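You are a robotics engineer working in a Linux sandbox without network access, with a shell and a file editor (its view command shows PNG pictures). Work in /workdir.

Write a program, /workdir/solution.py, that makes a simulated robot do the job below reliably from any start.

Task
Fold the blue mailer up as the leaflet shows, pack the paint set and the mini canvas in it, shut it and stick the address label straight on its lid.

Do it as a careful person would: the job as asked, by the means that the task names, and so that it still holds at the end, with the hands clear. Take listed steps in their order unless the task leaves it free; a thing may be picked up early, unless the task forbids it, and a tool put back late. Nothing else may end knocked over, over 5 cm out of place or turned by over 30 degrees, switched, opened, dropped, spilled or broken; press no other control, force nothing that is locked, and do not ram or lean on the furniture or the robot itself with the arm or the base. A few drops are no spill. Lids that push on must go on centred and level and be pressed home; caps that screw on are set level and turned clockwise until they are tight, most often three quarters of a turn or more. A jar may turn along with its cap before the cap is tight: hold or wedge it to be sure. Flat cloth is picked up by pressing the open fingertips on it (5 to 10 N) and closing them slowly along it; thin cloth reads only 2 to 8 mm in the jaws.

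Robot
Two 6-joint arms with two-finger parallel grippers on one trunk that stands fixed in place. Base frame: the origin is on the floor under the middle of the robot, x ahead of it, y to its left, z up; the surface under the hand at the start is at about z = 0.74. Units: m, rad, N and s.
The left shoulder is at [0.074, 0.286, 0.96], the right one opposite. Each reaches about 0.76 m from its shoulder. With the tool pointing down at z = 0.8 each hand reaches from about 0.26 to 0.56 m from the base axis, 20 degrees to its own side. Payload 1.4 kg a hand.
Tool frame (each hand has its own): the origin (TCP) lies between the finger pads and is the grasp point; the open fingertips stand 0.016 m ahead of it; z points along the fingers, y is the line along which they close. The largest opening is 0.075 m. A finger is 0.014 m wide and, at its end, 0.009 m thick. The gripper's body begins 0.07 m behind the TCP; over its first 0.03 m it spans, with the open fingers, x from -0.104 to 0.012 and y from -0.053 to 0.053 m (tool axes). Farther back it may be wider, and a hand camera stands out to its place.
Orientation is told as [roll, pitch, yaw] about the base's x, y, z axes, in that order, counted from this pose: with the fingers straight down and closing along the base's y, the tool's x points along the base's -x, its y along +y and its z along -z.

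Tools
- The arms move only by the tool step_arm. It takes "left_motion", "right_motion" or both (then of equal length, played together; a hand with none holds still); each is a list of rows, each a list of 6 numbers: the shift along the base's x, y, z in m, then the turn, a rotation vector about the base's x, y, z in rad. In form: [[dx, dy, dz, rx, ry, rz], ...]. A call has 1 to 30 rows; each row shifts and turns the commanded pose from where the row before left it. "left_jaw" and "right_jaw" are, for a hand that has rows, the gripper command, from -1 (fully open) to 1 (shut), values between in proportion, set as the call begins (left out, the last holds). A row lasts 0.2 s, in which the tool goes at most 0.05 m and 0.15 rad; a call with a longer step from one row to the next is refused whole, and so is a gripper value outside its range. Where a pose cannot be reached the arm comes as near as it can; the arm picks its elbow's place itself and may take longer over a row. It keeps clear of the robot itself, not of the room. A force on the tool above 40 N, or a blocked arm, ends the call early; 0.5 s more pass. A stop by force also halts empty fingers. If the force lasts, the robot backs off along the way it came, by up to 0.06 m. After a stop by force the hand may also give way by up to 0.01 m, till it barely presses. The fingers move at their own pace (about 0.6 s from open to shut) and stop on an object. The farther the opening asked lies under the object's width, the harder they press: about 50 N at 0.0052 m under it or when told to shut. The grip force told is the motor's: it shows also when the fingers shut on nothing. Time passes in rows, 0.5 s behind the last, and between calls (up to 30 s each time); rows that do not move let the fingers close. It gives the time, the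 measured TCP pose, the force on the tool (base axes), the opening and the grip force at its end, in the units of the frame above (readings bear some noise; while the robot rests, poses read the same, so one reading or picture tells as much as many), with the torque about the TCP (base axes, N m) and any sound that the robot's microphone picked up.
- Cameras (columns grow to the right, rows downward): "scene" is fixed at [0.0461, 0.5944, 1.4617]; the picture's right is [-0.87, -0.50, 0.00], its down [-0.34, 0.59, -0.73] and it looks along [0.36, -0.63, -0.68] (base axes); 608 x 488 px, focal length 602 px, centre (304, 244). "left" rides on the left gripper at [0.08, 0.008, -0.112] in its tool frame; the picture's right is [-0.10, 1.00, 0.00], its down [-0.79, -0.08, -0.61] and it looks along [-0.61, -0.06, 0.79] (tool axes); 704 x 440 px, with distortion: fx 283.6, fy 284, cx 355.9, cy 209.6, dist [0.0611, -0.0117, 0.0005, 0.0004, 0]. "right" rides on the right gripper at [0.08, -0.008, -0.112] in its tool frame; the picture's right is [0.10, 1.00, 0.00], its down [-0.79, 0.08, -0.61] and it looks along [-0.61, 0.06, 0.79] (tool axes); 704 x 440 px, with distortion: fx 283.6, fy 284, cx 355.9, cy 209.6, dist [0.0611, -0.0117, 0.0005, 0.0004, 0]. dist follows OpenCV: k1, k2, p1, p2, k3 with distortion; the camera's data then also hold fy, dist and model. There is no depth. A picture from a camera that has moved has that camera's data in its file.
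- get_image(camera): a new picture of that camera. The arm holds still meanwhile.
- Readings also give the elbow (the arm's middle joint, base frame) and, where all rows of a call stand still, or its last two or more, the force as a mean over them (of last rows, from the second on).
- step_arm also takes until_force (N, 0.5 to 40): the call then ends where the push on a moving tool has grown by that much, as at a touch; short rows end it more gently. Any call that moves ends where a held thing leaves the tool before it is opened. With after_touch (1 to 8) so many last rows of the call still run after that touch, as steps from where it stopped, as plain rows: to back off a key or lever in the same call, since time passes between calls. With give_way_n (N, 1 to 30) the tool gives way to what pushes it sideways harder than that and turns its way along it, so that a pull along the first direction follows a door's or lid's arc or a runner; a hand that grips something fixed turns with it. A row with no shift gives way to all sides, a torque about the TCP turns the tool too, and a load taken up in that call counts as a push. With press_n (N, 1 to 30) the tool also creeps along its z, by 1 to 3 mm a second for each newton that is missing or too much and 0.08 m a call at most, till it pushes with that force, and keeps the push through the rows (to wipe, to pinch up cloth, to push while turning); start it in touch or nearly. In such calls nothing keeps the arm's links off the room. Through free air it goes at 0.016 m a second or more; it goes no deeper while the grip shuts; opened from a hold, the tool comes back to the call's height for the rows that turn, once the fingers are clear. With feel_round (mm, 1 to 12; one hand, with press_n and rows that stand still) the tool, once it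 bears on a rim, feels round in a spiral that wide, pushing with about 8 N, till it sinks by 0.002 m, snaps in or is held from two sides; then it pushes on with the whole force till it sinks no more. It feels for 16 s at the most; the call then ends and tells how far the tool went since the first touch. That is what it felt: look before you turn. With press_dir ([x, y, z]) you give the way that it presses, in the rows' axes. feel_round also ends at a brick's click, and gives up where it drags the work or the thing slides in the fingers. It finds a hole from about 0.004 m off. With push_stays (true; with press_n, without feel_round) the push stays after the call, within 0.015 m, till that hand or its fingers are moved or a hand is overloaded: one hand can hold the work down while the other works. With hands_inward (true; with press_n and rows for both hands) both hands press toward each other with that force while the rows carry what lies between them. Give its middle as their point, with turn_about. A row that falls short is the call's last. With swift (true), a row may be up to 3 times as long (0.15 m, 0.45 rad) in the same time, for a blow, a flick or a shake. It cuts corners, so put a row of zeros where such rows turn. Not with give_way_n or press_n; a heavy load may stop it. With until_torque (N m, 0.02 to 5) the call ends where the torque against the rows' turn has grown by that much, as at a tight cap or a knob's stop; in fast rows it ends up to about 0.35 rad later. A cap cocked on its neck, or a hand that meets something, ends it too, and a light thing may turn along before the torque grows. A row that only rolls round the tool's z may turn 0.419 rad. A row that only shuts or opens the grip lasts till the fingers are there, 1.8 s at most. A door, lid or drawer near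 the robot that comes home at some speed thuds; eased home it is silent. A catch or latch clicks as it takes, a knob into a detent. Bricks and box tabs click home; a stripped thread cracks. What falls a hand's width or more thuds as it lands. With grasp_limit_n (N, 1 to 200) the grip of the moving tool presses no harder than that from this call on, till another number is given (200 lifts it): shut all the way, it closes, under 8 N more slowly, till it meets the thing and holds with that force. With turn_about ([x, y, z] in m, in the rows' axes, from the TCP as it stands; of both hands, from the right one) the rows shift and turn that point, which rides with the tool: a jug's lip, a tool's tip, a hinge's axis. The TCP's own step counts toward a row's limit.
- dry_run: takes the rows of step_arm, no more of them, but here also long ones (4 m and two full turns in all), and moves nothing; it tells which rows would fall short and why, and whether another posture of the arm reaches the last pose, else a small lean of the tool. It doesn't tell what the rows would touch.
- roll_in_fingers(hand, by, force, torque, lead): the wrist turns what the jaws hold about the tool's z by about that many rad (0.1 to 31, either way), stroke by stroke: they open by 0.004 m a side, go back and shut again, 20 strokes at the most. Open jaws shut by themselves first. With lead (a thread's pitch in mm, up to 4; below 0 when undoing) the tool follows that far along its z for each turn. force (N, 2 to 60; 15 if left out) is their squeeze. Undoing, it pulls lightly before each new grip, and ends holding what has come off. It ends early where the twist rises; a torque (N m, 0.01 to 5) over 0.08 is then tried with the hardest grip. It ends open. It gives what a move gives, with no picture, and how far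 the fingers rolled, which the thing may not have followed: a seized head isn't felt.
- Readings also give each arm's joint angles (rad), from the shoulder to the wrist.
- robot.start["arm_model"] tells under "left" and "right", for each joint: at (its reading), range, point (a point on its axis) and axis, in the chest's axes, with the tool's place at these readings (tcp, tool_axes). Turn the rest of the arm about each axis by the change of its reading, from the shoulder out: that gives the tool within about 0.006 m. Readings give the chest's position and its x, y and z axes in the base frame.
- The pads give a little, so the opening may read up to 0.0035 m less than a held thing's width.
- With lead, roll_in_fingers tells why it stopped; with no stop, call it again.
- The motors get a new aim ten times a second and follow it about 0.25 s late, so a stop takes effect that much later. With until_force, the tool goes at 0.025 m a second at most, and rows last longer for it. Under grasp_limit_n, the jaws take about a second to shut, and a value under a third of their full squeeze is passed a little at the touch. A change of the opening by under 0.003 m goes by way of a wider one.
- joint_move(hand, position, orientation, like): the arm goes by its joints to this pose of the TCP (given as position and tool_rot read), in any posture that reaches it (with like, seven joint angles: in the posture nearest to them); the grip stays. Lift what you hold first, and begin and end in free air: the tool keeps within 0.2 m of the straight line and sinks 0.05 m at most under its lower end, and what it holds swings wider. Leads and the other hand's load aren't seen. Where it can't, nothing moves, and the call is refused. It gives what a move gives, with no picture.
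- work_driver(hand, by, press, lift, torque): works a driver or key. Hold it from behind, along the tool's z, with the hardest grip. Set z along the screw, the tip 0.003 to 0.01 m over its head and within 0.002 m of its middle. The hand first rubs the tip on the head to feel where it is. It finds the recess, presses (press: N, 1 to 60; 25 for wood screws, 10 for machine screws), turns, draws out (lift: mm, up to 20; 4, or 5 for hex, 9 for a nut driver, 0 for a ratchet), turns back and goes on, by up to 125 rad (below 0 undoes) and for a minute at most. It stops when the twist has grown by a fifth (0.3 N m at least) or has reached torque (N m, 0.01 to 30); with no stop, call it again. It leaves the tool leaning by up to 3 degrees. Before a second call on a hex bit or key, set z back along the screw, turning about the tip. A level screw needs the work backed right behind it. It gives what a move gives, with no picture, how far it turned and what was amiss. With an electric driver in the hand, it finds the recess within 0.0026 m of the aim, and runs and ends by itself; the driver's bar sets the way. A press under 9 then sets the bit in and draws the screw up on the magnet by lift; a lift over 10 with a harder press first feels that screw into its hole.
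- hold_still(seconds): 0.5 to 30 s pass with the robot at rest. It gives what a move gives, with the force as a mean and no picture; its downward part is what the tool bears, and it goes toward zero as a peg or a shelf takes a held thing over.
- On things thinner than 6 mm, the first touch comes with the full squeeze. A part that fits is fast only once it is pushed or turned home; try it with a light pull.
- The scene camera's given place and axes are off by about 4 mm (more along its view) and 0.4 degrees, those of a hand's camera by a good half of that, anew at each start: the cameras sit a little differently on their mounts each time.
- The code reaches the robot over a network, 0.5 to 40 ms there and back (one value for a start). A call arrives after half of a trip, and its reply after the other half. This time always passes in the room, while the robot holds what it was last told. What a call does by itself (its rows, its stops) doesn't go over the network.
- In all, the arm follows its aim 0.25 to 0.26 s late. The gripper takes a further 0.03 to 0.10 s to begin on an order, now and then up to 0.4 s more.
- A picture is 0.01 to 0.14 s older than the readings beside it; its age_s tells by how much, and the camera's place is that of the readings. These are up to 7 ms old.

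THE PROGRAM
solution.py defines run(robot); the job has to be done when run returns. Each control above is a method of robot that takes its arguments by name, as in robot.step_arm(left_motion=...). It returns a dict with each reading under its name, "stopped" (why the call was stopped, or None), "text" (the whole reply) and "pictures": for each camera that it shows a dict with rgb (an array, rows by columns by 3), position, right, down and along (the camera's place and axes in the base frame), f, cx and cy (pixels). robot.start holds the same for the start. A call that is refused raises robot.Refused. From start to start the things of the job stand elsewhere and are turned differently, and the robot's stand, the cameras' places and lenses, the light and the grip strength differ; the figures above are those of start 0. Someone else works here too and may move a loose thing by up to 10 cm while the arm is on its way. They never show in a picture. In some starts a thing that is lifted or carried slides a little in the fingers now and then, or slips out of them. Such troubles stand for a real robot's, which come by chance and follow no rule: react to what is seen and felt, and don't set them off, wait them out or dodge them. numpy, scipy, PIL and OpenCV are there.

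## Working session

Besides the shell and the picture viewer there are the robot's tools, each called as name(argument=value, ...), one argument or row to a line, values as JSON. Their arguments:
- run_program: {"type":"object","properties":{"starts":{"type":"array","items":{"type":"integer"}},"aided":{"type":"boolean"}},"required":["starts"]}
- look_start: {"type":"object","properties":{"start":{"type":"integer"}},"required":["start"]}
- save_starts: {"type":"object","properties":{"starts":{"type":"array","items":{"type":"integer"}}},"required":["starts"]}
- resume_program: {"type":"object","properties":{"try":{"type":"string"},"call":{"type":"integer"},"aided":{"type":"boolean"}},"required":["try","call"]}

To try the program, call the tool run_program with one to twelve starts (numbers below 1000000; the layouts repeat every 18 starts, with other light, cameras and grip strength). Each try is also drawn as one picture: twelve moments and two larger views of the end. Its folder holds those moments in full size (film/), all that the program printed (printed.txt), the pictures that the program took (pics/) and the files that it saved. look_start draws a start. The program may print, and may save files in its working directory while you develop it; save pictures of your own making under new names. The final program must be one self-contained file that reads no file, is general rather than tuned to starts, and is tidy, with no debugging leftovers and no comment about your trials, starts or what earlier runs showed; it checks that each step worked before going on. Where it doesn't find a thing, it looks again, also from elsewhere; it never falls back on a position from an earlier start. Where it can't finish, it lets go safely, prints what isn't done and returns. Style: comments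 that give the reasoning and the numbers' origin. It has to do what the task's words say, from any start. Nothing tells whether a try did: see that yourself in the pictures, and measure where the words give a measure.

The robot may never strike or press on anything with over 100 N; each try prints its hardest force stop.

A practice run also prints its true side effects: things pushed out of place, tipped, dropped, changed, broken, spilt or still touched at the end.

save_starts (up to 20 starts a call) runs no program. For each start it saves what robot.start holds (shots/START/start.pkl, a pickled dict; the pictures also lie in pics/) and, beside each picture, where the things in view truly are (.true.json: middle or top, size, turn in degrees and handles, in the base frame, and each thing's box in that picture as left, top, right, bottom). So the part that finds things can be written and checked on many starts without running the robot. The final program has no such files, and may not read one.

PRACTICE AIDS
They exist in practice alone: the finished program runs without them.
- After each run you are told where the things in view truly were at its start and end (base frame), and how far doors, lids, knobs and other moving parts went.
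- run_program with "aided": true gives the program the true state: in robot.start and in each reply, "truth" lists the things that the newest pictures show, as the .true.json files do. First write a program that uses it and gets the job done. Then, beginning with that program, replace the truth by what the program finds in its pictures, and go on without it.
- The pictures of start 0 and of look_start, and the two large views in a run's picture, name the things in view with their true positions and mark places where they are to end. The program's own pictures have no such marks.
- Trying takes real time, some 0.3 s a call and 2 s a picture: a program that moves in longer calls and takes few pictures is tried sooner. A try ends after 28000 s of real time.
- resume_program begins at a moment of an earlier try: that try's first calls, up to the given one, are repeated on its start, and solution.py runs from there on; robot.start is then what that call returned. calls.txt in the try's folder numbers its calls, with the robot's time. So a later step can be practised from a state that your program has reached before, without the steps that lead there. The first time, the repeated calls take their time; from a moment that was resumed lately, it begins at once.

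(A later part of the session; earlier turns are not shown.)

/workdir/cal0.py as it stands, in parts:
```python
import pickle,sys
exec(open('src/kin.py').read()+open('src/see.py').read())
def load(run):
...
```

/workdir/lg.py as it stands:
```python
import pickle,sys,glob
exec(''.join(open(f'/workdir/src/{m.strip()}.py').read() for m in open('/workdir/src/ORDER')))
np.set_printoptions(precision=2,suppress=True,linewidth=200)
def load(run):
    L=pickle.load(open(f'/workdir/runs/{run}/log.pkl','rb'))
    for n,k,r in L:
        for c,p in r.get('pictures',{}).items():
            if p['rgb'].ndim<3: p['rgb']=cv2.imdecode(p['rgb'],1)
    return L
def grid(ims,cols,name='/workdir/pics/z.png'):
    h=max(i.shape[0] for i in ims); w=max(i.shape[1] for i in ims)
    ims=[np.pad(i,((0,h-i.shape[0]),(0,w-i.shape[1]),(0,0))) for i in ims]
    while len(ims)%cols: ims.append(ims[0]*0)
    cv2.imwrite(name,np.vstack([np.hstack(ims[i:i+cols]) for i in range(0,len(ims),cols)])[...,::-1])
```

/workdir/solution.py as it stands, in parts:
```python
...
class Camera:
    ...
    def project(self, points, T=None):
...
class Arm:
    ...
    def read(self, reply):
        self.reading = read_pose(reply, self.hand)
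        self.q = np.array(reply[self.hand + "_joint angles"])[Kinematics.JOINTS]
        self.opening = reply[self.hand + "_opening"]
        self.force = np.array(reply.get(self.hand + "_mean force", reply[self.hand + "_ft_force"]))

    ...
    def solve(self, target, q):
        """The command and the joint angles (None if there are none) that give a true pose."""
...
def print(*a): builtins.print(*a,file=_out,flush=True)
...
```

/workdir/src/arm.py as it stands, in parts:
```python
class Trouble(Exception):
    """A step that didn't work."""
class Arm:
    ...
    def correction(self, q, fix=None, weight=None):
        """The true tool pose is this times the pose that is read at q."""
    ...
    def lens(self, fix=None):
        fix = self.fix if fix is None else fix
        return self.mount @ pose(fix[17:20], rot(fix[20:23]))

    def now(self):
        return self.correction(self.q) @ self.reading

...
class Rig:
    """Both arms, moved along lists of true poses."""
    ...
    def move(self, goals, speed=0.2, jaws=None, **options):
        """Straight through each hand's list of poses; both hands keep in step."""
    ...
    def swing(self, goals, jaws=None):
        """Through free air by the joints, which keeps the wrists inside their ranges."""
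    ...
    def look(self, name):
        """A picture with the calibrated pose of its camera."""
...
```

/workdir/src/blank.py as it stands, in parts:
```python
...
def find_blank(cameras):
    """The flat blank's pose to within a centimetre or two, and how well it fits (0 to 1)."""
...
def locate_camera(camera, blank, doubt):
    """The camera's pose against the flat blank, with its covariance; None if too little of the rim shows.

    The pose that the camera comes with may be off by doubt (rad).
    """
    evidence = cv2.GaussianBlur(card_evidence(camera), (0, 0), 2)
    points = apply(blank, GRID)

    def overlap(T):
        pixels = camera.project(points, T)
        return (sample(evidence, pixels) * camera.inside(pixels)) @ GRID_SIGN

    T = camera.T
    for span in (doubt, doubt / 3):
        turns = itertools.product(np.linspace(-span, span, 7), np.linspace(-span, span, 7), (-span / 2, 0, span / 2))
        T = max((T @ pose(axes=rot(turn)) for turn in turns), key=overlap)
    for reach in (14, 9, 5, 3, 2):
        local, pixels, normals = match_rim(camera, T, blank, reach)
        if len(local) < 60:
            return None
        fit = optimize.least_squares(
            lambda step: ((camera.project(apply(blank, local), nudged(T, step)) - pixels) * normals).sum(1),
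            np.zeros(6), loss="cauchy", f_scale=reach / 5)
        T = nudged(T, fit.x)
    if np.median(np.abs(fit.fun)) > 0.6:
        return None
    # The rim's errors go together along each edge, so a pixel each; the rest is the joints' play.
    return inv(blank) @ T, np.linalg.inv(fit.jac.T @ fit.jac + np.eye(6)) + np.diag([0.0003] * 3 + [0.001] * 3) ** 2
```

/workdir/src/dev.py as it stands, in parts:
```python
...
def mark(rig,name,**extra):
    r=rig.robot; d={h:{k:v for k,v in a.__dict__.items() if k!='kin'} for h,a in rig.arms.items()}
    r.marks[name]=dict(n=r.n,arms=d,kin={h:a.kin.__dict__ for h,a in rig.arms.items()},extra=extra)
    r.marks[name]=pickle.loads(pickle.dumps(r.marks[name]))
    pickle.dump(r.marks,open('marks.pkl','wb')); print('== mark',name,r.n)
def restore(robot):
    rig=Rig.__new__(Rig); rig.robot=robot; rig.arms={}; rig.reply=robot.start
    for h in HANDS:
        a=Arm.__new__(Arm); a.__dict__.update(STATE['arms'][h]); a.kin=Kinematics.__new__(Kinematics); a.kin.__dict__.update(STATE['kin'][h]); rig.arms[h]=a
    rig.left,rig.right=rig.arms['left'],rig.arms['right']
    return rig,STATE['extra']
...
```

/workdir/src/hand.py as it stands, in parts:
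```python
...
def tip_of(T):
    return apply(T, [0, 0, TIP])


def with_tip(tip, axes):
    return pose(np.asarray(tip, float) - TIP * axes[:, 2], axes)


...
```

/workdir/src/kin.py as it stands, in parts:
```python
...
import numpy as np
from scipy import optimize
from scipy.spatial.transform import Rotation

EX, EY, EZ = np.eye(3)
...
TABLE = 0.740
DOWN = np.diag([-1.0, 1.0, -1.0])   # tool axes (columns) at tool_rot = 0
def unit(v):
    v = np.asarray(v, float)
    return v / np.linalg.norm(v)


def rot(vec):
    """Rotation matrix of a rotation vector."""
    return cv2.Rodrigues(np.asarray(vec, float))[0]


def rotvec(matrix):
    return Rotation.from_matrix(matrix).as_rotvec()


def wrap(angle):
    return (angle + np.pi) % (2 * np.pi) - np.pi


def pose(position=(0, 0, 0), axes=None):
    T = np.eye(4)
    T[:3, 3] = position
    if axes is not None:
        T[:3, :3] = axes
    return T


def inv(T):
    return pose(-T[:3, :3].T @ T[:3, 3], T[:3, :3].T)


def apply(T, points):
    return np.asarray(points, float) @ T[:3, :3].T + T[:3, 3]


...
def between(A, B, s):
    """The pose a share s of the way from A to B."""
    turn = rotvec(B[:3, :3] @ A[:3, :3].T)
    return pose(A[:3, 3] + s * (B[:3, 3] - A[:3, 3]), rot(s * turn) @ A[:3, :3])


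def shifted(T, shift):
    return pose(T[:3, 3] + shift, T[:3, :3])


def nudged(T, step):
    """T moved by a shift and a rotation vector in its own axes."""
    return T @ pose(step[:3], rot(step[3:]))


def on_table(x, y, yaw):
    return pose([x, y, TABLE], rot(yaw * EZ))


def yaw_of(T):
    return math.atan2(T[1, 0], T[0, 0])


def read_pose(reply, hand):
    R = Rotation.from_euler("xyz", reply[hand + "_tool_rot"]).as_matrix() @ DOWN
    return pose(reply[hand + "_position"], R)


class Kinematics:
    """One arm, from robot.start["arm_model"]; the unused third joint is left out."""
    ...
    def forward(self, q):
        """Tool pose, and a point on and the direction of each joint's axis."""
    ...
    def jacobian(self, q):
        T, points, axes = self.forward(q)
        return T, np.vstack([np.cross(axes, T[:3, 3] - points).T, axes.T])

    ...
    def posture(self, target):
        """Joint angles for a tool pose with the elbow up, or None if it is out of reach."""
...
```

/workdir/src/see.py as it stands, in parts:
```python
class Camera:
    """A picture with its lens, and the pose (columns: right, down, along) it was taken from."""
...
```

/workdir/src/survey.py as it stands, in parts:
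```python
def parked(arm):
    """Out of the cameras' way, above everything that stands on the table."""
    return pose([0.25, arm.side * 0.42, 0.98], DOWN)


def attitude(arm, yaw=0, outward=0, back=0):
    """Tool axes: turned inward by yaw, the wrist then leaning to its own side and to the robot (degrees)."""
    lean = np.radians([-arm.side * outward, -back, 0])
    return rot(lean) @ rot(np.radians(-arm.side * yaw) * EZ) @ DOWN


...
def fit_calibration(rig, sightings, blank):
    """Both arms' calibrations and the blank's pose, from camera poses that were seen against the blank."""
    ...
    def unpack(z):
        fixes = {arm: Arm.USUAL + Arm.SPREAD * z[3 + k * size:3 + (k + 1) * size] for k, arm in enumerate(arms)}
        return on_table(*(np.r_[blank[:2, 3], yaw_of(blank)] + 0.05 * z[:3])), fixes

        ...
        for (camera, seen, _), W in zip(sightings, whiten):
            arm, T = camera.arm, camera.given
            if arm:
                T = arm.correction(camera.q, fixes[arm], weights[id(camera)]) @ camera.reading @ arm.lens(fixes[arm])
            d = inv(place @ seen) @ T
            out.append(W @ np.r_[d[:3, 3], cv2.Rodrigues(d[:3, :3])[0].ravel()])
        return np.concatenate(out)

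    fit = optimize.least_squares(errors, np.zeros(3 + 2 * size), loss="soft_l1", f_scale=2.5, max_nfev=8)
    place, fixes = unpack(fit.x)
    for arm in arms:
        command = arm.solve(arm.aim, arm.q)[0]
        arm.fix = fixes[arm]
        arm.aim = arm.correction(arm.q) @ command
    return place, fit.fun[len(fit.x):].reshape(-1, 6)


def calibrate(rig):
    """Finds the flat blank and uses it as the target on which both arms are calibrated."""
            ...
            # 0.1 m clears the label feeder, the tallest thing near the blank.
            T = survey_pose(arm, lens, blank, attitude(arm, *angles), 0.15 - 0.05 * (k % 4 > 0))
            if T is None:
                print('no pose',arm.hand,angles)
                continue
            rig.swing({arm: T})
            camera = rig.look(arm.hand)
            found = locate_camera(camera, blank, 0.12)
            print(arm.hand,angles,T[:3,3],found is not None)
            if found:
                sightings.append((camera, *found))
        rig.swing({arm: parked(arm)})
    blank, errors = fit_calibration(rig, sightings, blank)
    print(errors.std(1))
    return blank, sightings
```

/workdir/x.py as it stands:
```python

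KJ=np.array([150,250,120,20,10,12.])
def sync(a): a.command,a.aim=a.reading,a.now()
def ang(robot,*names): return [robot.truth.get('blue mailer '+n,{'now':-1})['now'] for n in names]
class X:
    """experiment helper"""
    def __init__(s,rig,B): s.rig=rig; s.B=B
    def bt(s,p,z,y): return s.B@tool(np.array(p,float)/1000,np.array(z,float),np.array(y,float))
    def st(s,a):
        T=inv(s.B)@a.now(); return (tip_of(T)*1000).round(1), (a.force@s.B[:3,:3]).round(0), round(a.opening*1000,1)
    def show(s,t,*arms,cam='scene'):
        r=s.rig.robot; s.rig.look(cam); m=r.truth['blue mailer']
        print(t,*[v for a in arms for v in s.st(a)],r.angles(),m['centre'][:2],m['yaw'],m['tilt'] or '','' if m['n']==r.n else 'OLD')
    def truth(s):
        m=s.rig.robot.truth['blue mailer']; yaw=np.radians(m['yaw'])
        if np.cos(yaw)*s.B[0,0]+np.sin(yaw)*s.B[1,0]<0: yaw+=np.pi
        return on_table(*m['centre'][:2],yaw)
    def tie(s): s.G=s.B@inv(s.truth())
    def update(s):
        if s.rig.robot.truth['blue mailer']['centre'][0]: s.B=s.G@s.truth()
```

```bash
cd /workdir; ./o | grep -v True
```

```text
## runs/026_start1
no pose left (45, 15, -20)
[1.16 2.77 1.63 1.79 1.92 1.26 2.77 1.91 4.03 1.68 2.05 0.72 1.25 2.57 1.71 1.84 1.63 2.77 3.   1.53 1.27 1.81 2.29 2.64 2.25 1.1  1.29 1.09]
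cpu 14.333450906
cal  [0.409, -0.075] -122.0  
gauge [-1.92 -4.35  0.  ] -0.9230707283299918
dq [-0.88  0.    0.11 -0.03 -2.64  0.65] sag [0.   0.02 0.03 0.46 0.39 0.5 ] base [0.97 1.96 0.36] [-0.02 -0.06] cam [-0.01  0.01 -0.17] [-0.   -0.01 -0.02]
dq [-0.65 -0.24  0.49  0.16  0.22  0.15] sag [0.   0.02 0.03 0.45 0.39 0.5 ] base [-1.15 -1.86 -0.74] [ 0.02 -0.08] cam [-0.4  -0.36 -0.17] [ 0.01 -0.02  0.  ]
== mark cal 59
Traceback (most recent call last):
  File "solution.py", line 663, in run
    try: main(rec)
         ~~~~^^^^^
  File "solution.py", line 695, in main
    rig.swing({a:with_tip(P+0.12*EZ,A)},jaws={a:0}); rig.move({a:with_tip(P+0.012*EZ,A)})
    ~~~~~~~~~^^^^^^^^^^^^^^^^^^^^^^^^^^^^^^^^^^^^^^
  File "solution.py", line 364, in swing
    raise Trouble(f"the {arm.hand} hand can't reach {np.round(target[:3, 3], 3)}")
<run_path>.Trouble: the left hand can't reach [ 0.41 -0.08  0.88]

## runs/026_start10
[0.94 1.08 1.73 0.98 2.64 0.66 2.74 2.9  3.3  2.02 0.52 3.09 2.1  1.07 1.24 0.95 1.97 1.55 1.9  2.68 2.08 2.7  2.66 1.26 1.71 3.42 1.78 2.17 1.33]
cpu 15.937480769999999
cal  [0.41, -0.138] -11.0  
gauge [4.54 5.64 0.  ] 0.8339931679807443
dq [-0.5   0.36  0.51  0.89  1.55 -1.59] sag [0.   0.02 0.03 0.44 0.36 0.5 ] base [ 3.92 -0.67 -1.3 ] [ 0.02 -0.73] cam [ 0.17 -0.9  -0.3 ] [-0.07  0.01  0.03]
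dq [ 0.45  0.02 -0.27 -2.33 -0.96 -0.22] sag [-0.    0.03  0.03  0.43  0.38  0.5 ] base [-3.74  0.4  -1.09] [-0.02 -0.43] cam [1.66 0.27 0.41] [-0.08  0.2   0.08]
== mark cal 61
Traceback (most recent call last):
  File "solution.py", line 663, in run
    try: main(rec)
         ~~~~^^^^^
  File "solution.py", line 695, in main
    rig.swing({a:with_tip(P+0.12*EZ,A)},jaws={a:0}); rig.move({a:with_tip(P+0.012*EZ,A)})
    ~~~~~~~~~^^^^^^^^^^^^^^^^^^^^^^^^^^^^^^^^^^^^^^
  File "solution.py", line 364, in swing
    raise Trouble(f"the {arm.hand} hand can't reach {np.round(target[:3, 3], 3)}")
<run_path>.Trouble: the left hand can't reach [ 0.41 -0.13  0.88]
```

```bash
cd /workdir; python3 - <<'E'
s=open('src/kin.py').read()
s=s.replace('''def read_pose(''','''def least_squares(errors, x, step, scale=None, rounds=4):
    """Gauss-Newton from x. Errors far beyond scale count little. Gives x, its errors and its information."""
    x = np.array(x, float)
    for _ in range(rounds):
        e = errors(x)
        J = np.array([(errors(x + d) - e) / step for d in step * np.eye(len(x))]).T
        change = np.zeros(len(x))
        for k in range(1 if scale is None else 4):
            weight = np.ones(len(e)) if k == 0 else 1 / (1 + ((e + J @ change) / scale) ** 2)
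            information = (J.T * weight) @ J + 1e-9 * np.eye(len(x))
            change = -np.linalg.solve(information, (J.T * weight) @ e)
        x += change
    return x, errors(x), information


def read_pose(''')
s=s.replace("from scipy import optimize\n","")
open('src/kin.py','w').write(s)
s=open('src/blank.py').read()
s=s.replace('''        fit = optimize.least_squares(
            lambda step: ((camera.project(apply(blank, local), nudged(T, step)) - pixels) * normals).sum(1),
            np.zeros(6), loss="cauchy", f_scale=reach / 5)
        T = nudged(T, fit.x)
    if np.median(np.abs(fit.fun)) > 0.6:
        return None
''','''        # The seventh unknown is how far blur makes the card seem to spread (pixels).
        x, errors, information = least_squares(
            lambda x: np.r_[((camera.project(apply(blank, local), nudged(T, x[:6])) - pixels) * normals).sum(1) + x[6],
                            x[6]], np.zeros(7), 1e-6, reach / 5, 2)
        T = nudged(T, x[:6])
    camera.dbg=(x[6],np.median(np.abs(errors)),len(errors))
    if np.median(np.abs(errors)) > 0.6:
        return None
''')
s=s.replace("np.linalg.inv(fit.jac.T @ fit.jac + np.eye(6))","np.linalg.inv(information)[:6, :6]")
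open('src/blank.py','w').write(s)
s=open('src/survey.py').read()
s=s.replace('''    fit = optimize.least_squares(errors, np.zeros(3 + 2 * size), loss="soft_l1", f_scale=2.5, max_nfev=8)
    place, fixes = unpack(fit.x)''','''    z, left_over, _ = least_squares(errors, np.zeros(3 + 2 * size), 1e-3, 4.0, 3)
    place, fixes = unpack(z)''').replace("fit.fun[len(fit.x):]","left_over[len(z):]")
s=s.replace("            print(arm.hand,angles,T[:3,3],found is not None)\n","")
s=s.replace("    print(errors.std(1))\n","    print(errors.std(1)); print(np.array([c.dbg for c,_,_ in sightings]).T)\n")
open('src/survey.py','w').write(s)
E
cat > replay.py <<'E'
"""python3 replay.py RUN : runs solution.py against logged replies"""
import sys,os,pickle,numpy as np,cv2
from lg import load
L=[l for l in load(sys.argv[1]) if l[0]!='note']
src=open('/workdir/solution.py').read()
os.makedirs('/tmp/mock',exist_ok=True); os.chdir('/tmp/mock')
g={'__name__':'sol'}; exec(compile(src,'solution.py','exec'),g)
class M:
    class Refused(Exception): pass
    start=L[0][2]; i=0
    def __getattr__(s,name):
        def f(**k):
            s.i+=1
            if s.i>=len(L) or L[s.i][0]!=name: raise SystemExit
            return L[s.i][2]
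        return f
try: g['run'](M())
except SystemExit: pass
print(open('out.txt').read())
E
./b e20; python3 replay.py 026_start10 | head -12;  python3 replay.py 026_start1 | head -12
```

```text
EXC
[0.45 1.29 1.55 0.73 1.5  1.67 2.63 1.79 1.25 1.18 0.8  2.79 2.14 1.58 1.43 0.81 1.28 0.68 1.43 1.23 0.69 1.31 1.39 1.48 1.27 2.65 1.67 2.36 2.09]
[[ -0.45  -0.3   -1.04  -0.73  -0.74  -0.36   0.12  -0.57  -0.54  -0.85  -0.36  -0.8   -0.5   -0.76  -0.82  -0.32  -0.69  -0.67  -0.28  -0.29  -0.7   -0.19  -0.66  -0.78  -0.53  -0.75  -0.31  -0.59
    0.39]
 [  0.11   0.22   0.15   0.12   0.26   0.22   0.31   0.17   0.22   0.16   0.13   0.11   0.19   0.11   0.16   0.19   0.15   0.14   0.13   0.14   0.12   0.2    0.2    0.13   0.13   0.14   0.11   0.13
    0.26]
 [270.   196.   225.   228.   174.   192.   157.   226.   238.   295.   192.   246.   187.   193.   212.   182.   185.   229.   176.   207.   207.   178.   235.   242.   191.   262.   216.   257.
  136.  ]]
cpu 8.939195021
cal  [0.41, -0.138] -11.0  
gauge [3.23 3.52 0.  ] 0.2545780547752147
dq [ 0.39 -0.11  0.74  2.11  1.52 -1.3 ] sag [ 0.    0.05 -0.13  0.63  0.37  0.48] base [10.08 -0.33 -7.78] [ 0.16 -1.11] cam [ 0.65 -1.42 -0.65] [-0.23 -0.05 -0.04]
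EXC
no pose left (45, 15, -20)
[0.87 2.3  0.62 1.25 0.58 0.94 2.95 0.64 1.05 0.36 1.03 0.64 1.64 1.1  0.93 2.09 1.05 1.87 2.06 1.39 0.87 1.84 1.46 1.13 1.42 0.36 1.18 1.34]
[[ -0.14  -0.52  -0.62  -0.61  -0.8    0.1    0.    -0.86  -0.78  -0.68  -0.76  -0.5   -0.75  -0.77  -0.49  -0.15  -0.17  -0.35  -0.37  -0.79  -0.94  -0.87  -0.39  -0.46  -1.07  -0.89  -0.27   0.18]
 [  0.15   0.18   0.12   0.09   0.11   0.11   0.08   0.16   0.19   0.13   0.16   0.15   0.11   0.18   0.24   0.15   0.17   0.24   0.19   0.19   0.22   0.18   0.22   0.17   0.25   0.1    0.16   0.1 ]
 [302.   246.   210.   253.   187.   164.   123.   217.   257.   291.   184.   215.   177.   209.   173.   209.   219.   257.   178.   240.   171.   245.   248.   226.   238.   190.   228.   133.  ]]
cpu 9.032111415
cal  [0.409, -0.075] -122.0  
gauge [-7.3   0.73  0.  ] -0.3699747937779832
dq [-0.93  0.21  0.83 -0.23 -2.74  1.21] sag [ 0.    0.03 -0.04  0.32  0.58  0.61] base [-4.88  3.96 -1.52] [ 0.22 -0.68] cam [ 0.53  2.15 -1.64] [ 0.17 -0.01 -0.05]
dq [ 0.19 -0.45  0.72  0.45  0.18  0.42] sag [0.   0.04 0.01 0.42 0.43 0.6 ] base [-1.88 -1.13 -4.11] [ 0.27 -0.56] cam [-0.93 -0.61 -0.  ] [ 0.16 -0.08 -0.01]
== mark cal 59
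```

```bash
cd /workdir; cat > t2.py <<'E'
from lg import *
class R: pass
def sight(run):
    L=load(run); r=R(); r.start=L[0][2]; rig=Rig(r); S=[]; B=None
    for n,k,rep in L[1:]:
        if n=='step_arm':
            for a in rig.arms.values(): a.read(rep)
        if n=='get_image':
            h=k['camera']; c=Camera(rep['pictures'][h])
            if h=='scene':
                if B is not None: break
                B,_=find_blank([c]+[Camera(p) for p in r.start['pictures'].values()]); f=locate_camera(c,B,0.02)
                S.append((c,f[0],f[1]+np.diag([0.004,0.004,0.008,0.007,0.007,0.007])**2)); continue
            a=rig.arms[h]; c.arm,c.q,c.reading=a,a.q,a.reading; c.T=a.now()@a.lens(); f=locate_camera(c,B,0.12)
            if f: S.append((c,*f))
    return rig,S,B
for run in sys.argv[1:]:
    rig,S,B=sight(run)
    B2,e=fit_calibration(rig,S,B)
    E=[]
    for c,seen,cov in S[1:]:
        a=c.arm; P=a.correction(c.q)@c.reading; Tm=B2@seen@inv(a.lens())
        E.append(np.r_[(tip_of(Tm)-tip_of(P))*1000,np.degrees(rotvec(P[:3,:3].T@Tm[:3,:3]))])
    E=np.array(E); print(run,len(S),e.std().round(2),E.std(0),np.abs(E).max(0),np.mean([c.dbg[0] for c,_,_ in S[1:]]).round(2),[(a.fix[17:20]*1000) for a in rig.arms.values()])
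E
python3 t2.py 026_start10 026_start1 003_start7 003_start0; sed -i 's/^                            x\[6\]\], np.zeros(7)/                            8 * (x[6] + 0.55)], np.zeros(7)/' src/blank.py;  python3 t2.py 026_start10 026_start1 003_start7 003_start0
```

```text
026_start10 29 1.71 [0.83 1.14 0.87 0.26 0.17 0.19] [1.7  2.81 2.66 0.72 0.42 0.61] -0.52 [array([ 0.65, -1.42, -0.65]), array([1.09, 0.67, 1.69])]
026_start1 28 1.56 [0.72 1.04 0.76 0.15 0.18 0.17] [1.77 2.37 1.37 0.38 0.39 0.42] -0.54 [array([ 0.53,  2.15, -1.64]), array([-0.93, -0.61, -0.  ])]
003_start7 49 1.37 [0.78 1.11 0.8  0.18 0.21 0.15] [1.57 3.14 2.51 0.43 0.59 0.35] -0.46 [array([-1.36, -1.36, -3.97]), array([-0.85,  0.52,  0.7 ])]
003_start0 49 1.32 [0.71 1.03 0.67 0.18 0.18 0.14] [1.85 3.61 1.72 0.58 0.66 0.27] -0.43 [array([-0.46, -2.69,  1.35]), array([3.4 , 2.93, 0.66])]
026_start10 29 1.69 [0.8  1.13 0.79 0.24 0.16 0.16] [1.5  2.86 1.64 0.55 0.43 0.37] -0.57 [array([ 0.63, -1.39, -0.7 ]), array([1.03, 0.8 , 1.58])]
026_start1 28 1.55 [0.68 1.06 0.8  0.16 0.18 0.16] [1.69 2.98 1.45 0.38 0.39 0.42] -0.56 [array([ 0.56,  2.08, -1.63]), array([-0.95, -0.67,  0.04])]
003_start7 49 1.38 [0.78 1.02 0.79 0.18 0.2  0.15] [1.61 2.99 2.31 0.46 0.59 0.38] -0.5 [array([-1.26, -1.24, -3.89]), array([-1.  ,  0.57,  0.78])]
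003_start0 49 1.34 [0.72 0.92 0.66 0.18 0.17 0.14] [1.84 3.25 1.62 0.6  0.64 0.27] -0.49 [array([-0.4 , -2.6 ,  1.44]), array([3.29, 2.92, 0.8 ])]
```

```bash
cd /workdir; sed -i 's/; print(np.array(\[c.dbg for c,_,_ in sightings\]).T)//; /print(errors.std(1))/d' src/survey.py
cat >> x.py <<'E'
def low(axes,opening=0):
    """how far the tip block's lowest corner is under the tip's middle"""
    c=np.array([(x,y*(0.0085+opening/2),0) for x in (-0.006,0.007) for y in (-1,1)])
    return -(c@axes.T)[:,2].min()
def loaded(arm,T,force):
    c,q=arm.solve(T,arm.kin.posture(T) if arm.kin.posture(T) is not None else arm.q)
    if q is None: raise Trouble('no reach %s'%T[:3,3])
    T0,J=arm.kin.jacobian(q); p=tip_of(T)-T[:3,3]
    T1=arm.kin.forward(q+J.T@np.r_[force,np.cross(p,force)]/KJ)[0]
    return pose(T[:3,3]+T1[:3,3]-T0[:3,3],T1[:3,:3]@T0[:3,:3].T@T[:3,:3])
E
cat > e21.py <<'E'
def main(robot):
    rig=Rig(robot); L,R=rig.left,rig.right
    B,S=calibrate(rig)
    x=X(rig,B); x.show('cal'); x.tie()
    mark(rig,'cal',B=B,G=x.G)
    def drag(d,turn,press,speed,lean=25,w=0,back=0,yaw=0):
        c=apply(x.B,[0,0.05,0.003]); B0=x.B; g={}; up={}; 
        for a in (L,R):
            A=attitude(a,yaw,lean,back); P=[]
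            for s in np.linspace(0,1,5):
                p=c+rot(EZ*turn*(s-.5))@EY*0.075*a.side+s*np.array([*d,0])
                P.append(with_tip(p+(low(A,w)-press/2000)*EZ,A))
            g[a]=P
        rig.swing({a:shifted(g[a][0],0.06*EZ) for a in g},jaws={L:w,R:w})
        rig.move({a:shifted(g[a][0],0.012*EZ) for a in g}); rig.move({a:[g[a][0]]*2 for a in g},speed=0.05)
        t0=[tip_of(a.now()) for a in g]; f0=[a.force[2] for a in g]
        rig.move({a:g[a][1:] for a in g},speed=speed)
        t1=[tip_of(a.now()) for a in g]; f1=[a.force for a in g]
        rig.move({a:shifted(g[a][-1],0.06*EZ) for a in g}); rig.look('scene'); x.update()
        dc=(apply(x.B,[0,0.05,0])-apply(B0,[0,0.05,0]))[:2]*1000
        print(d,turn,press,speed,lean,w,back,'z',np.array([t0[0][2],t0[1][2]])*1000-743-np.array([low(attitude(a,yaw,lean,back),w) for a in g])*1000,np.array(f0).round(0),'fing',(np.mean(t1,0)-np.mean(t0,0))[:2]*1000,'blank',dc,round(np.degrees(wrap(yaw_of(x.B)-yaw_of(B0))),1),f1[0].round(0),f1[1].round(0))
    drag((-0.06,0.05),0,10,0.05)
    drag((0.0,-0.05),0,5,0.05)
    drag((0.0,0.05),0,18,0.05)
    drag((0.0,-0.05),0,10,0.15)
    drag((0.0,0.05),0,10,0.015)
    drag((0,0),0.7,10,0.05)
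    drag((0,0),-0.7,10,0.05,lean=0)
    drag((0,0),0.7,10,0.05,lean=0,back=20)
    drag((0,0),-0.5,10,0.05,lean=0,w=0.02)
    drag((-0.03,0),0,10,0.05,lean=0,w=0.02,back=20)
    mark(rig,'a',B=x.B,G=x.G); print(x.B[:2,3],np.degrees(yaw_of(x.B)))
E
./b e21; python3 mock.py 10 3
```

```text
EXC
    raise Trouble(f"the {arm.hand} hand can't reach {np.round(target[:3, 3], 3)} {found}")
sol.Trouble: the left hand can't reach [0.38 0.07 0.82] None
```

run_program(
  starts=[10],
  aided=true,
)

```text
start 10: the program ran to its end; ended at 124 s after 106 calls; force stops 2, the hardest at 40 N; side effects: post mailer is still touched; picture: runs/027_start10/film.png
truly, at the start (base frame, m): blue mailer middle [0.41, -0.138, 0.742], turned -11.0 degrees; paint set middle [0.496, -0.4, 0.749], turned 36.0 degrees; blue mailer inside top [0.411, -0.134, 0.743], turned -11.0 degrees; mini canvas middle [0.255, -0.41, 0.748], turned 147.0 degrees; address label middle [0.353, 0.245, 0.815], turned -90.0 degrees; blue mailer left back ear middle [0.32, -0.042, 0.742], turned to -0.0 degrees (shut 90.0, open 0.0); blue mailer left front ear middle [0.291, -0.193, 0.742], turned to -0.0 degrees (shut 90.0, open 0.0); blue mailer left lid wing middle [0.343, 0.033, 0.742], turned to -0.0 degrees (shut 90.0, open 0.0); blue mailer left wall top middle [0.262, -0.109, 0.742], turned to -0.0 degrees (shut 90.0, open 0.0); blue mailer left inner wall middle [0.23, -0.103, 0.742], turned to -0.0 degrees (shut 90.0, open 0.0); blue mailer left outer wall middle [0.294, -0.116, 0.742], turned to -0.0 degrees (shut 90.0, open 0.0); blue mailer front wall middle [0.395, -0.215, 0.742], turned to -0.0 degrees (shut 90.0, open 0.0); blue mailer back wall middle [0.425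, -0.061, 0.742], turned to -0.0 degrees (shut 90.0, open 0.0); blue mailer lid middle [0.44, 0.014, 0.742], turned to -0.0 degrees (shut 90.0, open 0.0); blue mailer tuck flap middle [0.454, 0.086, 0.742], turned to 0.0 degrees (shut 90.0, open 0.0); blue mailer right front ear middle [0.499, -0.234, 0.742], turned to -0.0 degrees (shut 90.0, open 0.0)
truly, at the end (base frame, m): blue mailer middle [0.367, -0.138, 0.741], turned 0.0 degrees; paint set middle [0.496, -0.4, 0.749], turned 36.0 degrees; blue mailer inside top [0.367, -0.134, 0.743], turned 0.0 degrees; mini canvas middle [0.255, -0.41, 0.748], turned 147.0 degrees; address label middle [0.353, 0.245, 0.815], turned -90.0 degrees; blue mailer lid middle [0.367, 0.018, 0.742], turned to -0.0 degrees (shut 90.0, open 0.0); blue mailer back wall middle [0.367, -0.059, 0.742], turned to 0.1 degrees (shut 90.0, open 0.0); blue mailer front wall middle [0.366, -0.216, 0.742], turned to 0.3 degrees (shut 90.0, open 0.0); blue mailer right lid wing middle [0.466, 0.017, 0.742], turned to 0.7 degrees (shut 90.0, open 0.0); blue mailer left outer wall middle [0.249, -0.138, 0.742], turned to 0.1 degrees (shut 90.0, open 0.0); blue mailer left front ear middle [0.26, -0.215, 0.742], turned to 0.1 degrees (shut 90.0, open 0.0); blue mailer right back ear middle [0.473, -0.061, 0.742], turned to 0.7 degrees (shut 90.0, open 0.0); blue mailer tuck flap middle [0.367, 0.091, 0.742], turned to 0.5 degrees (shut 90.0, open 0.0); blue mailer left wall top middle [0.216, -0.137, 0.742], turned to -0.0 degrees (shut 90.0, open 0.0); blue mailer left back ear middle [0.261, -0.061, 0.742], turned to 0.6 degrees (shut 90.0, open 0.0); blue mailer left lid wing middle [0.269, 0.018, 0.742], turned to 0.6 degrees (shut 90.0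, open 0.0)
truly, parts that move: blue mailer left back ear turns from 90 (shut) to 0 (open) degrees: -0 at the start, -0 to 0.6 on the way, 0.6 at the end; blue mailer left front ear turns from 90 (shut) to 0 (open) degrees: -0 at the start, -0 to 0.1 on the way, 0.1 at the end; blue mailer left lid wing turns from 90 (shut) to 0 (open) degrees: -0 at the start, -0 to 0.6 on the way, 0.6 at the end; blue mailer left wall top turns from 90 (shut) to 0 (open) degrees: -0 at the start, -0 to -0 on the way, -0 at the end; blue mailer left inner wall turns from 90 (shut) to 0 (open) degrees: -0 at the start, -0 to -0 on the way, -0 at the end; blue mailer left outer wall turns from 90 (shut) to 0 (open) degrees: -0 at the start, -0 to 0.5 on the way, 0.1 at the end; blue mailer front wall turns from 90 (shut) to 0 (open) degrees: -0 at the start, -0 to 0.3 on the way, 0.3 at the end; blue mailer back wall turns from 90 (shut) to 0 (open) degrees: -0 at the start, -0 to 0.1 on the way, 0.1 at the end
EXC
```

```bash
cd /workdir; ./o
```

```text
## runs/027_start10
cal  [0.41, -0.138] -11.0  
== mark cal 61
(-0.06, 0.05) 0 10 0.05 25 0 0 z [-1.81 -1.42] [6. 8.] fing [-50.85  47.66] blank [-41.92  44.11] 2.0 [ 4. -0.  2.] [ 7. -4.  9.]
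(0.0, -0.05) 0 5 0.05 25 0 0 z [-1.04 -0.63] [2. 5.] fing [  0.25 -45.15] blank [ -1.85 -32.01] 0.0 [-4.  5.  2.] [0. 2. 1.]
(0.0, 0.05) 0 18 0.05 25 0 0 z [-3.31 -2.61] [10. 16.] fing [-0.25 15.06] blank [-1.07 15.  ] 0.0 [-2.  2.  1.] [0. 0. 3.]
(0.0, -0.05) 0 10 0.15 25 0 0 z [-2.56 -2.56] [ 6. 15.] fing [ -0.65 -38.27] blank [ -1.86 -31.01] 0.0 [-4.  9. 12.] [1. 5. 3.]
(0.0, 0.05) 0 10 0.015 25 0 0 z [-2.46 -2.43] [ 7. 16.] fing [0.23 5.41] blank [-0.17  5.86] -1.0 [-4.  3.  2.] [ 0. -3.  5.]
(0, 0) 0.7 10 0.05 25 0 0 z [-2.2 -1.7] [ 6. 13.] fing [-0.34 -3.61] blank [-2.54 -2.26] 11.0 [6. 1. 5.] [-7. -1.  7.]
(0, 0) -0.7 10 0.05 0 0 0 z [-1.43 -0.57] [ 6. 13.] fing [13.47  1.45] blank [-3.13  0.99] -1.0 [-9.  4.  3.] [11. -4. 19.]
Traceback (most recent call last):
  File "solution.py", line 677, in run
    try: main(rec)
         ~~~~^^^^^
  File "solution.py", line 738, in main
    drag((0,0),0.7,10,0.05,lean=0,back=20)
    ~~~~^^^^^^^^^^^^^^^^^^^^^^^^^^^^^^^^^^
  File "solution.py", line 724, in drag
    rig.move({a:shifted(g[a][0],0.012*EZ) for a in g}); rig.move({a:[g[a][0]]*2 for a in g},speed=0.05)
                                                        ~~~~~~~~^^^^^^^^^^^^^^^^^^^^^^^^^^^^^^^^^^^^^^^
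  File "solution.py", line 370, in move
    return self.play(paths, jaws, **options)
           ~~~~~~~~~^^^^^^^^^^^^^^^^^^^^^^^^
  File "solution.py", line 356, in play
    raise Trouble(next(l for l in reply["text"].splitlines() if "out of reach" in l))
<run_path>.Trouble: left hand out of reach, approached as far as the arm can: row 1 (row 1: the arm would meet the other arm; short by 0.003 m and 0.0 rad)
```

```bash
cd /workdir; cat > t1.py <<'E'
from lg import *
L=load(sys.argv[1])
for n,k,r in L:
    if r.get('stopped') or (len(sys.argv)>2 and r.get('n')==int(sys.argv[2])):
        print(r['n'],r['stopped']); print('\n'.join(l for l in r['text'].splitlines() if not any(w in l for w in ('joint','elbow','chest','tool_rot','opening','gripper_'))))
E
python3 t1.py 027_start10
```

```text
77 stopped in row 6 (right hand): the force on the tool passed its limit at 40 N (the readings are from after the stop); the commanded pose is now the measured one
t: 94.7
left_position: [0.3745, 0.0137, 0.768]
left_ft_force: [-2.2, 2.0, 0.9]
left_wrist_torque: [-0.08, -0.02, -0.02]
right_position: [0.3741, -0.1399, 0.7591]
right_ft_force: [0.4, 0.1, 2.7]
right_wrist_torque: [0.03, 0.02, 0.03]
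stops so far: 1, the hardest at 40 N
stopped in row 6 (right hand): the force on the tool passed its limit at 40 N (the readings are from after the stop); the commanded pose is now the measured one
89 stopped in row 8 (right hand): the force on the tool passed its limit at 40 N (the readings are from after the stop); the commanded pose is now the measured one
t: 106.2
left_position: [0.3726, -0.0095, 0.7679]
left_ft_force: [-4.5, 3.4, 1.7]
left_wrist_torque: [-0.01, 0.02, -0.08]
right_position: [0.3706, -0.1697, 0.7585]
right_ft_force: [0.1, -3.1, 5.1]
right_wrist_torque: [-0.09, -0.09, 0.01]
stops so far: 2, the hardest at 40 N
stopped in row 8 (right hand): the force on the tool passed its limit at 40 N (the readings are from after the stop); the commanded pose is now the measured one
```

```bash
cd /workdir; cat > e22.py <<'E'
def main(robot):
    rig,ex=restore(robot); L,R=rig.left,rig.right
    x=X(rig,ex['B']); x.G=ex['G']
    def cage(target,depth,speed,trail=0,**opt):
        B0=x.B; g={}; pre={}
        for a,p,d in ((L,(-0.074,0.198),(-.6,.8)),(R,(0.131,-0.050),(.707,-.707))):
            P=[]
            way=apply(target,[*p,0])-apply(B0,[*p,0]); way=unit(way)
            A=rot(np.cross(EZ,way)*np.radians(trail))@attitude(a,0,0,12)
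            for s,out in [(0,0.024)]+[(s,0.006) for s in np.linspace(0,1,7)]+[(1,0.022)]:
                P.append(with_tip(apply(between(B0,target,s),[*(np.array(p)+out*np.array(d)),low(A)-depth/1000]),A))
            g[a]=P
        rig.swing({a:shifted(g[a][0],0.1*EZ) for a in g},jaws={L:0,R:0})
        rig.move({a:shifted(g[a][0],0.012*EZ) for a in g}); rig.move({a:g[a][:2] for a in g},speed=0.05)
        z=lambda:np.array([(tip_of(a.now())[2]-low(a.now()[:3,:3])-TABLE)*1000 for a in g])
        o=[z(),L.force.round(0),R.force.round(0)]
        s=rig.move({a:g[a][2:-1] for a in g},speed=speed,**opt); o+=[z(),L.force.round(0),R.force.round(0),s]
        rig.move({a:[shifted(g[a][-1],0.006*EZ),shifted(g[a][-1],0.1*EZ)] for a in g}); rig.look('scene'); x.update()
        print(depth,speed,trail,opt,*o,'err',(x.B[:2,3]-target[:2,3])*1000,round(np.degrees(wrap(yaw_of(x.B)-yaw_of(target))),1))
    cage(on_table(0.36,-0.09,0),2,0.06)
    cage(on_table(0.36,-0.07,np.radians(30)),2,0.06)
    cage(on_table(0.36,-0.10,np.radians(-20)),3,0.1)
    cage(on_table(0.36,-0.07,np.radians(30)),1,0.1,trail=10)
    cage(on_table(0.35,-0.08,0),2,0.1,trail=10)
    mark(rig,'a',B=x.B,G=x.G); print(x.B[:2,3],np.degrees(yaw_of(x.B)))
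E
./b e22 027_start10 cal; python3 mock.py 10 3 | cut -c1-200
```

```text
resume 027_start10 61
EXC
    raise Trouble(f"the {arm.hand} hand can't reach {np.round(target[:3, 3], 3)} {found}")
sol.Trouble: the right hand can't reach [ 0.52 -0.05  0.85] None
```

```bash
cd /workdir; cat > t1.py <<'E'
from lg import *
s=pickle.load(open(f'shots/7/start.pkl','rb')); k=Kinematics(s,'right')
for z in (0.745,0.80,0.85,0.90,0.95):
    o=[]
    for back in (-30,-15,0,10,20,35,50):
        A=rot(EY*np.radians(-back))@DOWN
        r=[x-0.06 for x in np.arange(0.1,0.85,0.01) if k.posture(with_tip([x,-0.3,z],A)) is not None]
        o.append('%d:%.2f-%.2f'%(back,min(r),max(r)) if r else '-')
    print(z,*o)
E
python3 t1.py; sed -i 's/attitude(a,0,0,12)/attitude(a,0,8,15)/; s/,0.1\*EZ)/,0.05*EZ)/g' e22.py; ./b e22 027_start10 cal; python3 mock.py 10 3 | cut -c1-200
```

```text
0.745 -30:0.04-0.34 -15:0.04-0.42 0:0.06-0.49 10:0.10-0.53 20:0.15-0.58 35:0.22-0.64 50:0.28-0.70
0.8 -30:0.04-0.32 -15:0.04-0.41 0:0.04-0.48 10:0.04-0.52 20:0.05-0.57 35:0.19-0.64 50:0.27-0.70
0.85 -30:0.04-0.29 -15:0.04-0.38 0:0.04-0.46 10:0.04-0.51 20:0.04-0.56 35:0.10-0.63 50:0.21-0.69
0.9 -30:0.04-0.23 -15:0.04-0.34 0:0.04-0.44 10:0.04-0.49 20:0.04-0.54 35:0.07-0.61 50:0.15-0.68
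0.95 - -15:0.07-0.26 0:0.05-0.39 10:0.05-0.46 20:0.05-0.52 35:0.07-0.59 50:0.11-0.66
resume 027_start10 61
2 0.1 10 {} [-2. -2.] [0 0 0] [0 0 0] [-2. -2.] [0 0 0] [0 0 0] None err [ 63.36 -54.48] -10.7
== mark a 91
[ 0.41 -0.13] -10.740263348975729
```

resume_program(
  try="027_start10",
  call=61,
  aided=true,
)

```text
start 10: the program ran to its end; ended at 82 s after 4 calls; force stops 0; side effects: post mailer right front ear is still touched; post mailer left dust is still touched; post mailer right side is still touched; picture: runs/028_start10/film.png
truly, at the start (base frame, m): blue mailer middle [0.41, -0.138, 0.742], turned -11.0 degrees; paint set middle [0.496, -0.4, 0.749], turned 36.0 degrees; blue mailer inside top [0.411, -0.134, 0.743], turned -11.0 degrees; mini canvas middle [0.255, -0.41, 0.748], turned 147.0 degrees; address label middle [0.353, 0.245, 0.815], turned -90.0 degrees; blue mailer left back ear middle [0.32, -0.042, 0.742], turned to -0.0 degrees (shut 90.0, open 0.0); blue mailer left front ear middle [0.291, -0.193, 0.742], turned to -0.0 degrees (shut 90.0, open 0.0); blue mailer left lid wing middle [0.343, 0.033, 0.742], turned to -0.0 degrees (shut 90.0, open 0.0); blue mailer left wall top middle [0.262, -0.109, 0.742], turned to -0.0 degrees (shut 90.0, open 0.0); blue mailer left inner wall middle [0.23, -0.103, 0.742], turned to -0.0 degrees (shut 90.0, open 0.0); blue mailer left outer wall middle [0.294, -0.116, 0.742], turned to -0.0 degrees (shut 90.0, open 0.0); blue mailer front wall middle [0.395, -0.215, 0.742], turned to -0.0 degrees (shut 90.0, open 0.0); blue mailer back wall middle [0.425, -0.061, 0.742], turned to -0.0 degrees (shut 90.0, open 0.0); blue mailer lid middle [0.44, 0.014,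 0.742], turned to -0.0 degrees (shut 90.0, open 0.0); blue mailer tuck flap middle [0.454, 0.086, 0.742], turned to 0.0 degrees (shut 90.0, open 0.0); blue mailer right front ear middle [0.499, -0.234, 0.742], turned to -0.0 degrees (shut 90.0, open 0.0)
truly, at the end (base frame, m): blue mailer middle [0.386, -0.104, 0.742], turned -6.0 degrees; paint set middle [0.496, -0.4, 0.749], turned 36.0 degrees; blue mailer inside top [0.386, -0.1, 0.743], turned -6.0 degrees; mini canvas middle [0.255, -0.41, 0.748], turned 147.0 degrees; address label middle [0.353, 0.245, 0.815], turned -90.0 degrees; blue mailer right front ear middle [0.483, -0.192, 0.742], turned to -0.0 degrees (shut 90.0, open 0.0); blue mailer left lid wing middle [0.305, 0.061, 0.742], turned to -0.0 degrees (shut 90.0, open 0.0); blue mailer right outer wall middle [0.503, -0.117, 0.742], turned to -0.0 degrees (shut 90.0, open 0.0); blue mailer right wall top middle [0.536, -0.12, 0.742], turned to 0.1 degrees (shut 90.0, open 0.0); blue mailer right inner wall middle [0.568, -0.124, 0.742], turned to 0.0 degrees (shut 90.0, open 0.0); blue mailer tuck flap middle [0.41, 0.123, 0.742], turned to 0.0 degrees (shut 90.0, open 0.0); blue mailer lid middle [0.403, 0.05, 0.742], turned to 0.0 degrees (shut 90.0, open 0.0); blue mailer left back ear middle [0.288, -0.016, 0.742], turned to 0.0 degrees (shut 90.0, open 0.0); blue mailer front wall middle [0.377, -0.182, 0.742], turned to 0.1 degrees (shut 90.0, open 0.0); blue mailer right back ear middle [0.5, -0.039, 0.742], turned to 0.0 degrees (shut 90.0, open 0.0); blue mailer back wall middle [0.394, -0.026, 0.742], turned to -0.0 degrees (shut 90.0, open 0.0)
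truly, parts that move: blue mailer left back ear turns from 90 (shut) to 0 (open) degrees: -0 at the start, -0 to -0 on the way, 0 at the end; blue mailer left front ear turns from 90 (shut) to 0 (open) degrees: -0 at the start, -0 to -0 on the way, -0 at the end; blue mailer left lid wing turns from 90 (shut) to 0 (open) degrees: -0 at the start, -0 to -0 on the way, -0 at the end; blue mailer left wall top turns from 90 (shut) to 0 (open) degrees: -0 at the start, -0 to -0 on the way, -0 at the end; blue mailer left inner wall turns from 90 (shut) to 0 (open) degrees: -0 at the start, -0 to -0 on the way, -0 at the end; blue mailer left outer wall turns from 90 (shut) to 0 (open) degrees: -0 at the start, -0 to -0 on the way, -0 at the end; blue mailer front wall turns from 90 (shut) to 0 (open) degrees: -0 at the start, -0 to 0.1 on the way, 0.1 at the end; blue mailer back wall turns from 90 (shut) to 0 (open) degrees: -0 at the start, -0 to -0 on the way, -0 at the end
EXC
```

```bash
cd /workdir; ./o
```

```text
## runs/028_start10
Traceback (most recent call last):
  File "solution.py", line 677, in run
    try: main(rec)
         ~~~~^^^^^
  File "solution.py", line 732, in main
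    cage(on_table(0.36,-0.09,0),2,0.06)
    ~~~~^^^^^^^^^^^^^^^^^^^^^^^^^^^^^^^
  File "solution.py", line 729, in cage
    s=rig.move({a:g[a][2:-1] for a in g},speed=speed,**opt); o+=[z(),L.force.round(0),R.force.round(0),s]
  File "solution.py", line 370, in move
    return self.play(paths, jaws, **options)
           ~~~~~~~~~^^^^^^^^^^^^^^^^^^^^^^^^
  File "solution.py", line 356, in play
    raise Trouble(next(l for l in reply["text"].splitlines() if "out of reach" in l))
<run_path>.Trouble: left hand out of reach, approached as far as the arm can: row 10 (row 10: the arm would meet the robot's body; short by 0.006 m and 0.0 rad)
```

```bash
cd /workdir; cat > e23.py <<'E'
import re
def main(robot):
    rig=Rig(robot); L,R=rig.left,rig.right
    rig.swing({a:parked(a) for a in (L,R)})
    def row(A,B): return np.r_[B[:3,3]-A[:3,3],rotvec(B[:3,:3]@A[:3,:3].T)].tolist()
    rng=np.random.default_rng(0); D=[]
    def probe(paths):
        k={a.hand+'_motion':[row(A,B) for A,B in zip([a.command]+P,P)] for a,P in paths.items()}
        try: t=robot.r.dry_run(**k)['text']
        except robot.Refused as e: t='REF '+str(e)
        D.append(({a.hand:P for a,P in paths.items()},t))
        if len(D)%60==1: print(t[:400])
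    while len(D)<220:
        A=attitude(R,rng.choice([-60,-30,0,0,45,90,120]),rng.choice([0,0,20,40]),rng.choice([-15,0,0,15,30,45]))
        y=rng.uniform(-0.35,0.05); z=rng.choice([0.75,0.75,0.79,0.84,0.9])
        P=[with_tip([x,y,z],A) for x in np.arange(0.42,0.14,-0.01)]
        P=[T for T in P if R.kin.posture(T) is not None]
        if len(P)>12: probe({R:[shifted(P[0],[0,0,0])]+P[:29]})
    while len(D)<480:
        att=lambda a:attitude(a,rng.choice([-60,0,0,0,45,90]),rng.choice([0,0,20,40]),rng.choice([-10,0,0,15,30]))
        A,Bm=att(L),att(R); x=rng.uniform(0.31,0.41); z=rng.choice([0.75,0.75,0.80,0.85]); TL=with_tip([rng.uniform(0.31,0.41),0.02,0.75],A)
        P=[with_tip([x,y,z],Bm) for y in np.arange(-0.24,0.04,0.01)]
        P=[T for T in P if R.kin.posture(T) is not None]
        if len(P)>20 and L.kin.posture(TL) is not None: probe({L:[TL]*(len(P)+1),R:[P[0]]+P})
    pickle.dump((D,{k:v for k,v in robot.start.items() if k!='pictures'}),open('guard.pkl','wb'))
E
./b e23
```

```text
(no output)
```

run_program(
  starts=[7],
  aided=true,
)

```text
start 7: the program ran to its end; ended at 69 s after 481 calls; force stops 0; side effects: none; picture: runs/029_start7/film.png
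truly, at the start (base frame, m): blue mailer middle [0.362, -0.031, 0.741], turned -110.0 degrees; paint set middle [0.493, -0.265, 0.75], turned 102.0 degrees; blue mailer inside top [0.366, -0.032, 0.743], turned -110.0 degrees; mini canvas middle [0.409, -0.436, 0.748], turned 106.0 degrees; address label middle [0.53, 0.19, 0.815], turned -84.0 degrees; easel cheek middle [0.381, -0.558, 0.827], turned -90.0 degrees; easel cheek middle [0.381, -0.6, 0.827], turned -90.0 degrees; cross bar middle [0.38, -0.642, 0.764], turned 0.0 degrees; easel parts holder middle [0.38, -0.6, 0.749], turned -90.0 degrees; easel foot middle [0.375, -0.785, 0.752], turned -90.0 degrees; blue mailer left inner wall middle [0.425, 0.141, 0.741], turned to 0.0 degrees (shut 90.0, open 0.0); blue mailer left front ear middle [0.327, 0.096, 0.741], turned to -0.0 degrees (shut 90.0, open 0.0); blue mailer left wall top middle [0.414, 0.111, 0.741], turned to 0.0 degrees (shut 90.0, open 0.0); label feeder middle [0.577, 0.194, 0.777], turned -84.0 degrees; blue mailer left outer wall middle [0.403, 0.08, 0.741], turned to -0.0 degrees (shut 90.0, open 0.0); blue mailer right inner wall middle [0.298, -0.202, 0.741], turned to -0.0 degrees (shut 90.0, open 0.0)
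truly, at the end (base frame, m): blue mailer middle [0.362, -0.031, 0.741], turned -110.0 degrees; paint set middle [0.493, -0.265, 0.75], turned 102.0 degrees; blue mailer inside top [0.366, -0.032, 0.743], turned -110.0 degrees; mini canvas middle [0.409, -0.436, 0.748], turned 106.0 degrees; address label middle [0.53, 0.19, 0.815], turned -84.0 degrees; easel cheek middle [0.381, -0.558, 0.827], turned -90.0 degrees; easel cheek middle [0.381, -0.6, 0.827], turned -90.0 degrees; easel parts holder middle [0.38, -0.6, 0.749], turned -90.0 degrees; blue mailer right inner wall middle [0.298, -0.202, 0.741], turned to -0.0 degrees (shut 90.0, open 0.0); cross bar middle [0.38, -0.642, 0.764], turned 0.0 degrees; blue mailer right wall top middle [0.309, -0.172, 0.741], turned to -0.0 degrees (shut 90.0, open 0.0); blue mailer right outer wall middle [0.321, -0.141, 0.741], turned to -0.0 degrees (shut 90.0, open 0.0); blue mailer right back ear middle [0.397, -0.157, 0.741], turned to 0.0 degrees (shut 90.0, open 0.0); blue mailer right front ear middle [0.253, -0.104, 0.741], turned to -0.0 degrees (shut 90.0, open 0.0); blue mailer right lid wing middle [0.473, -0.177, 0.741], turned to -0.0 degrees (shut 90.0, open 0.0); blue mailer left inner wall middle [0.425, 0.141, 0.741], turned to 0.0 degrees (shut 90.0, open 0.0)
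truly, parts that move: blue mailer left inner wall turns from 90 (shut) to 0 (open) degrees: 0 at the start, 0 to 0 on the way, 0 at the end; blue mailer left front ear turns from 90 (shut) to 0 (open) degrees: -0 at the start, -0 to -0 on the way, -0 at the end; blue mailer left wall top turns from 90 (shut) to 0 (open) degrees: 0 at the start, 0 to 0 on the way, 0 at the end; blue mailer left outer wall turns from 90 (shut) to 0 (open) degrees: -0 at the start, -0 to -0 on the way, -0 at the end; blue mailer right inner wall turns from 90 (shut) to 0 (open) degrees: -0 at the start, -0 to -0 on the way, -0 at the end; blue mailer right wall top turns from 90 (shut) to 0 (open) degrees: -0 at the start, -0 to -0 on the way, -0 at the end; blue mailer right outer wall turns from 90 (shut) to 0 (open) degrees: -0 at the start, -0 to -0 on the way, -0 at the end; blue mailer right back ear turns from 90 (shut) to 0 (open) degrees: 0 at the start, 0 to 0 on the way, 0 at the end
```

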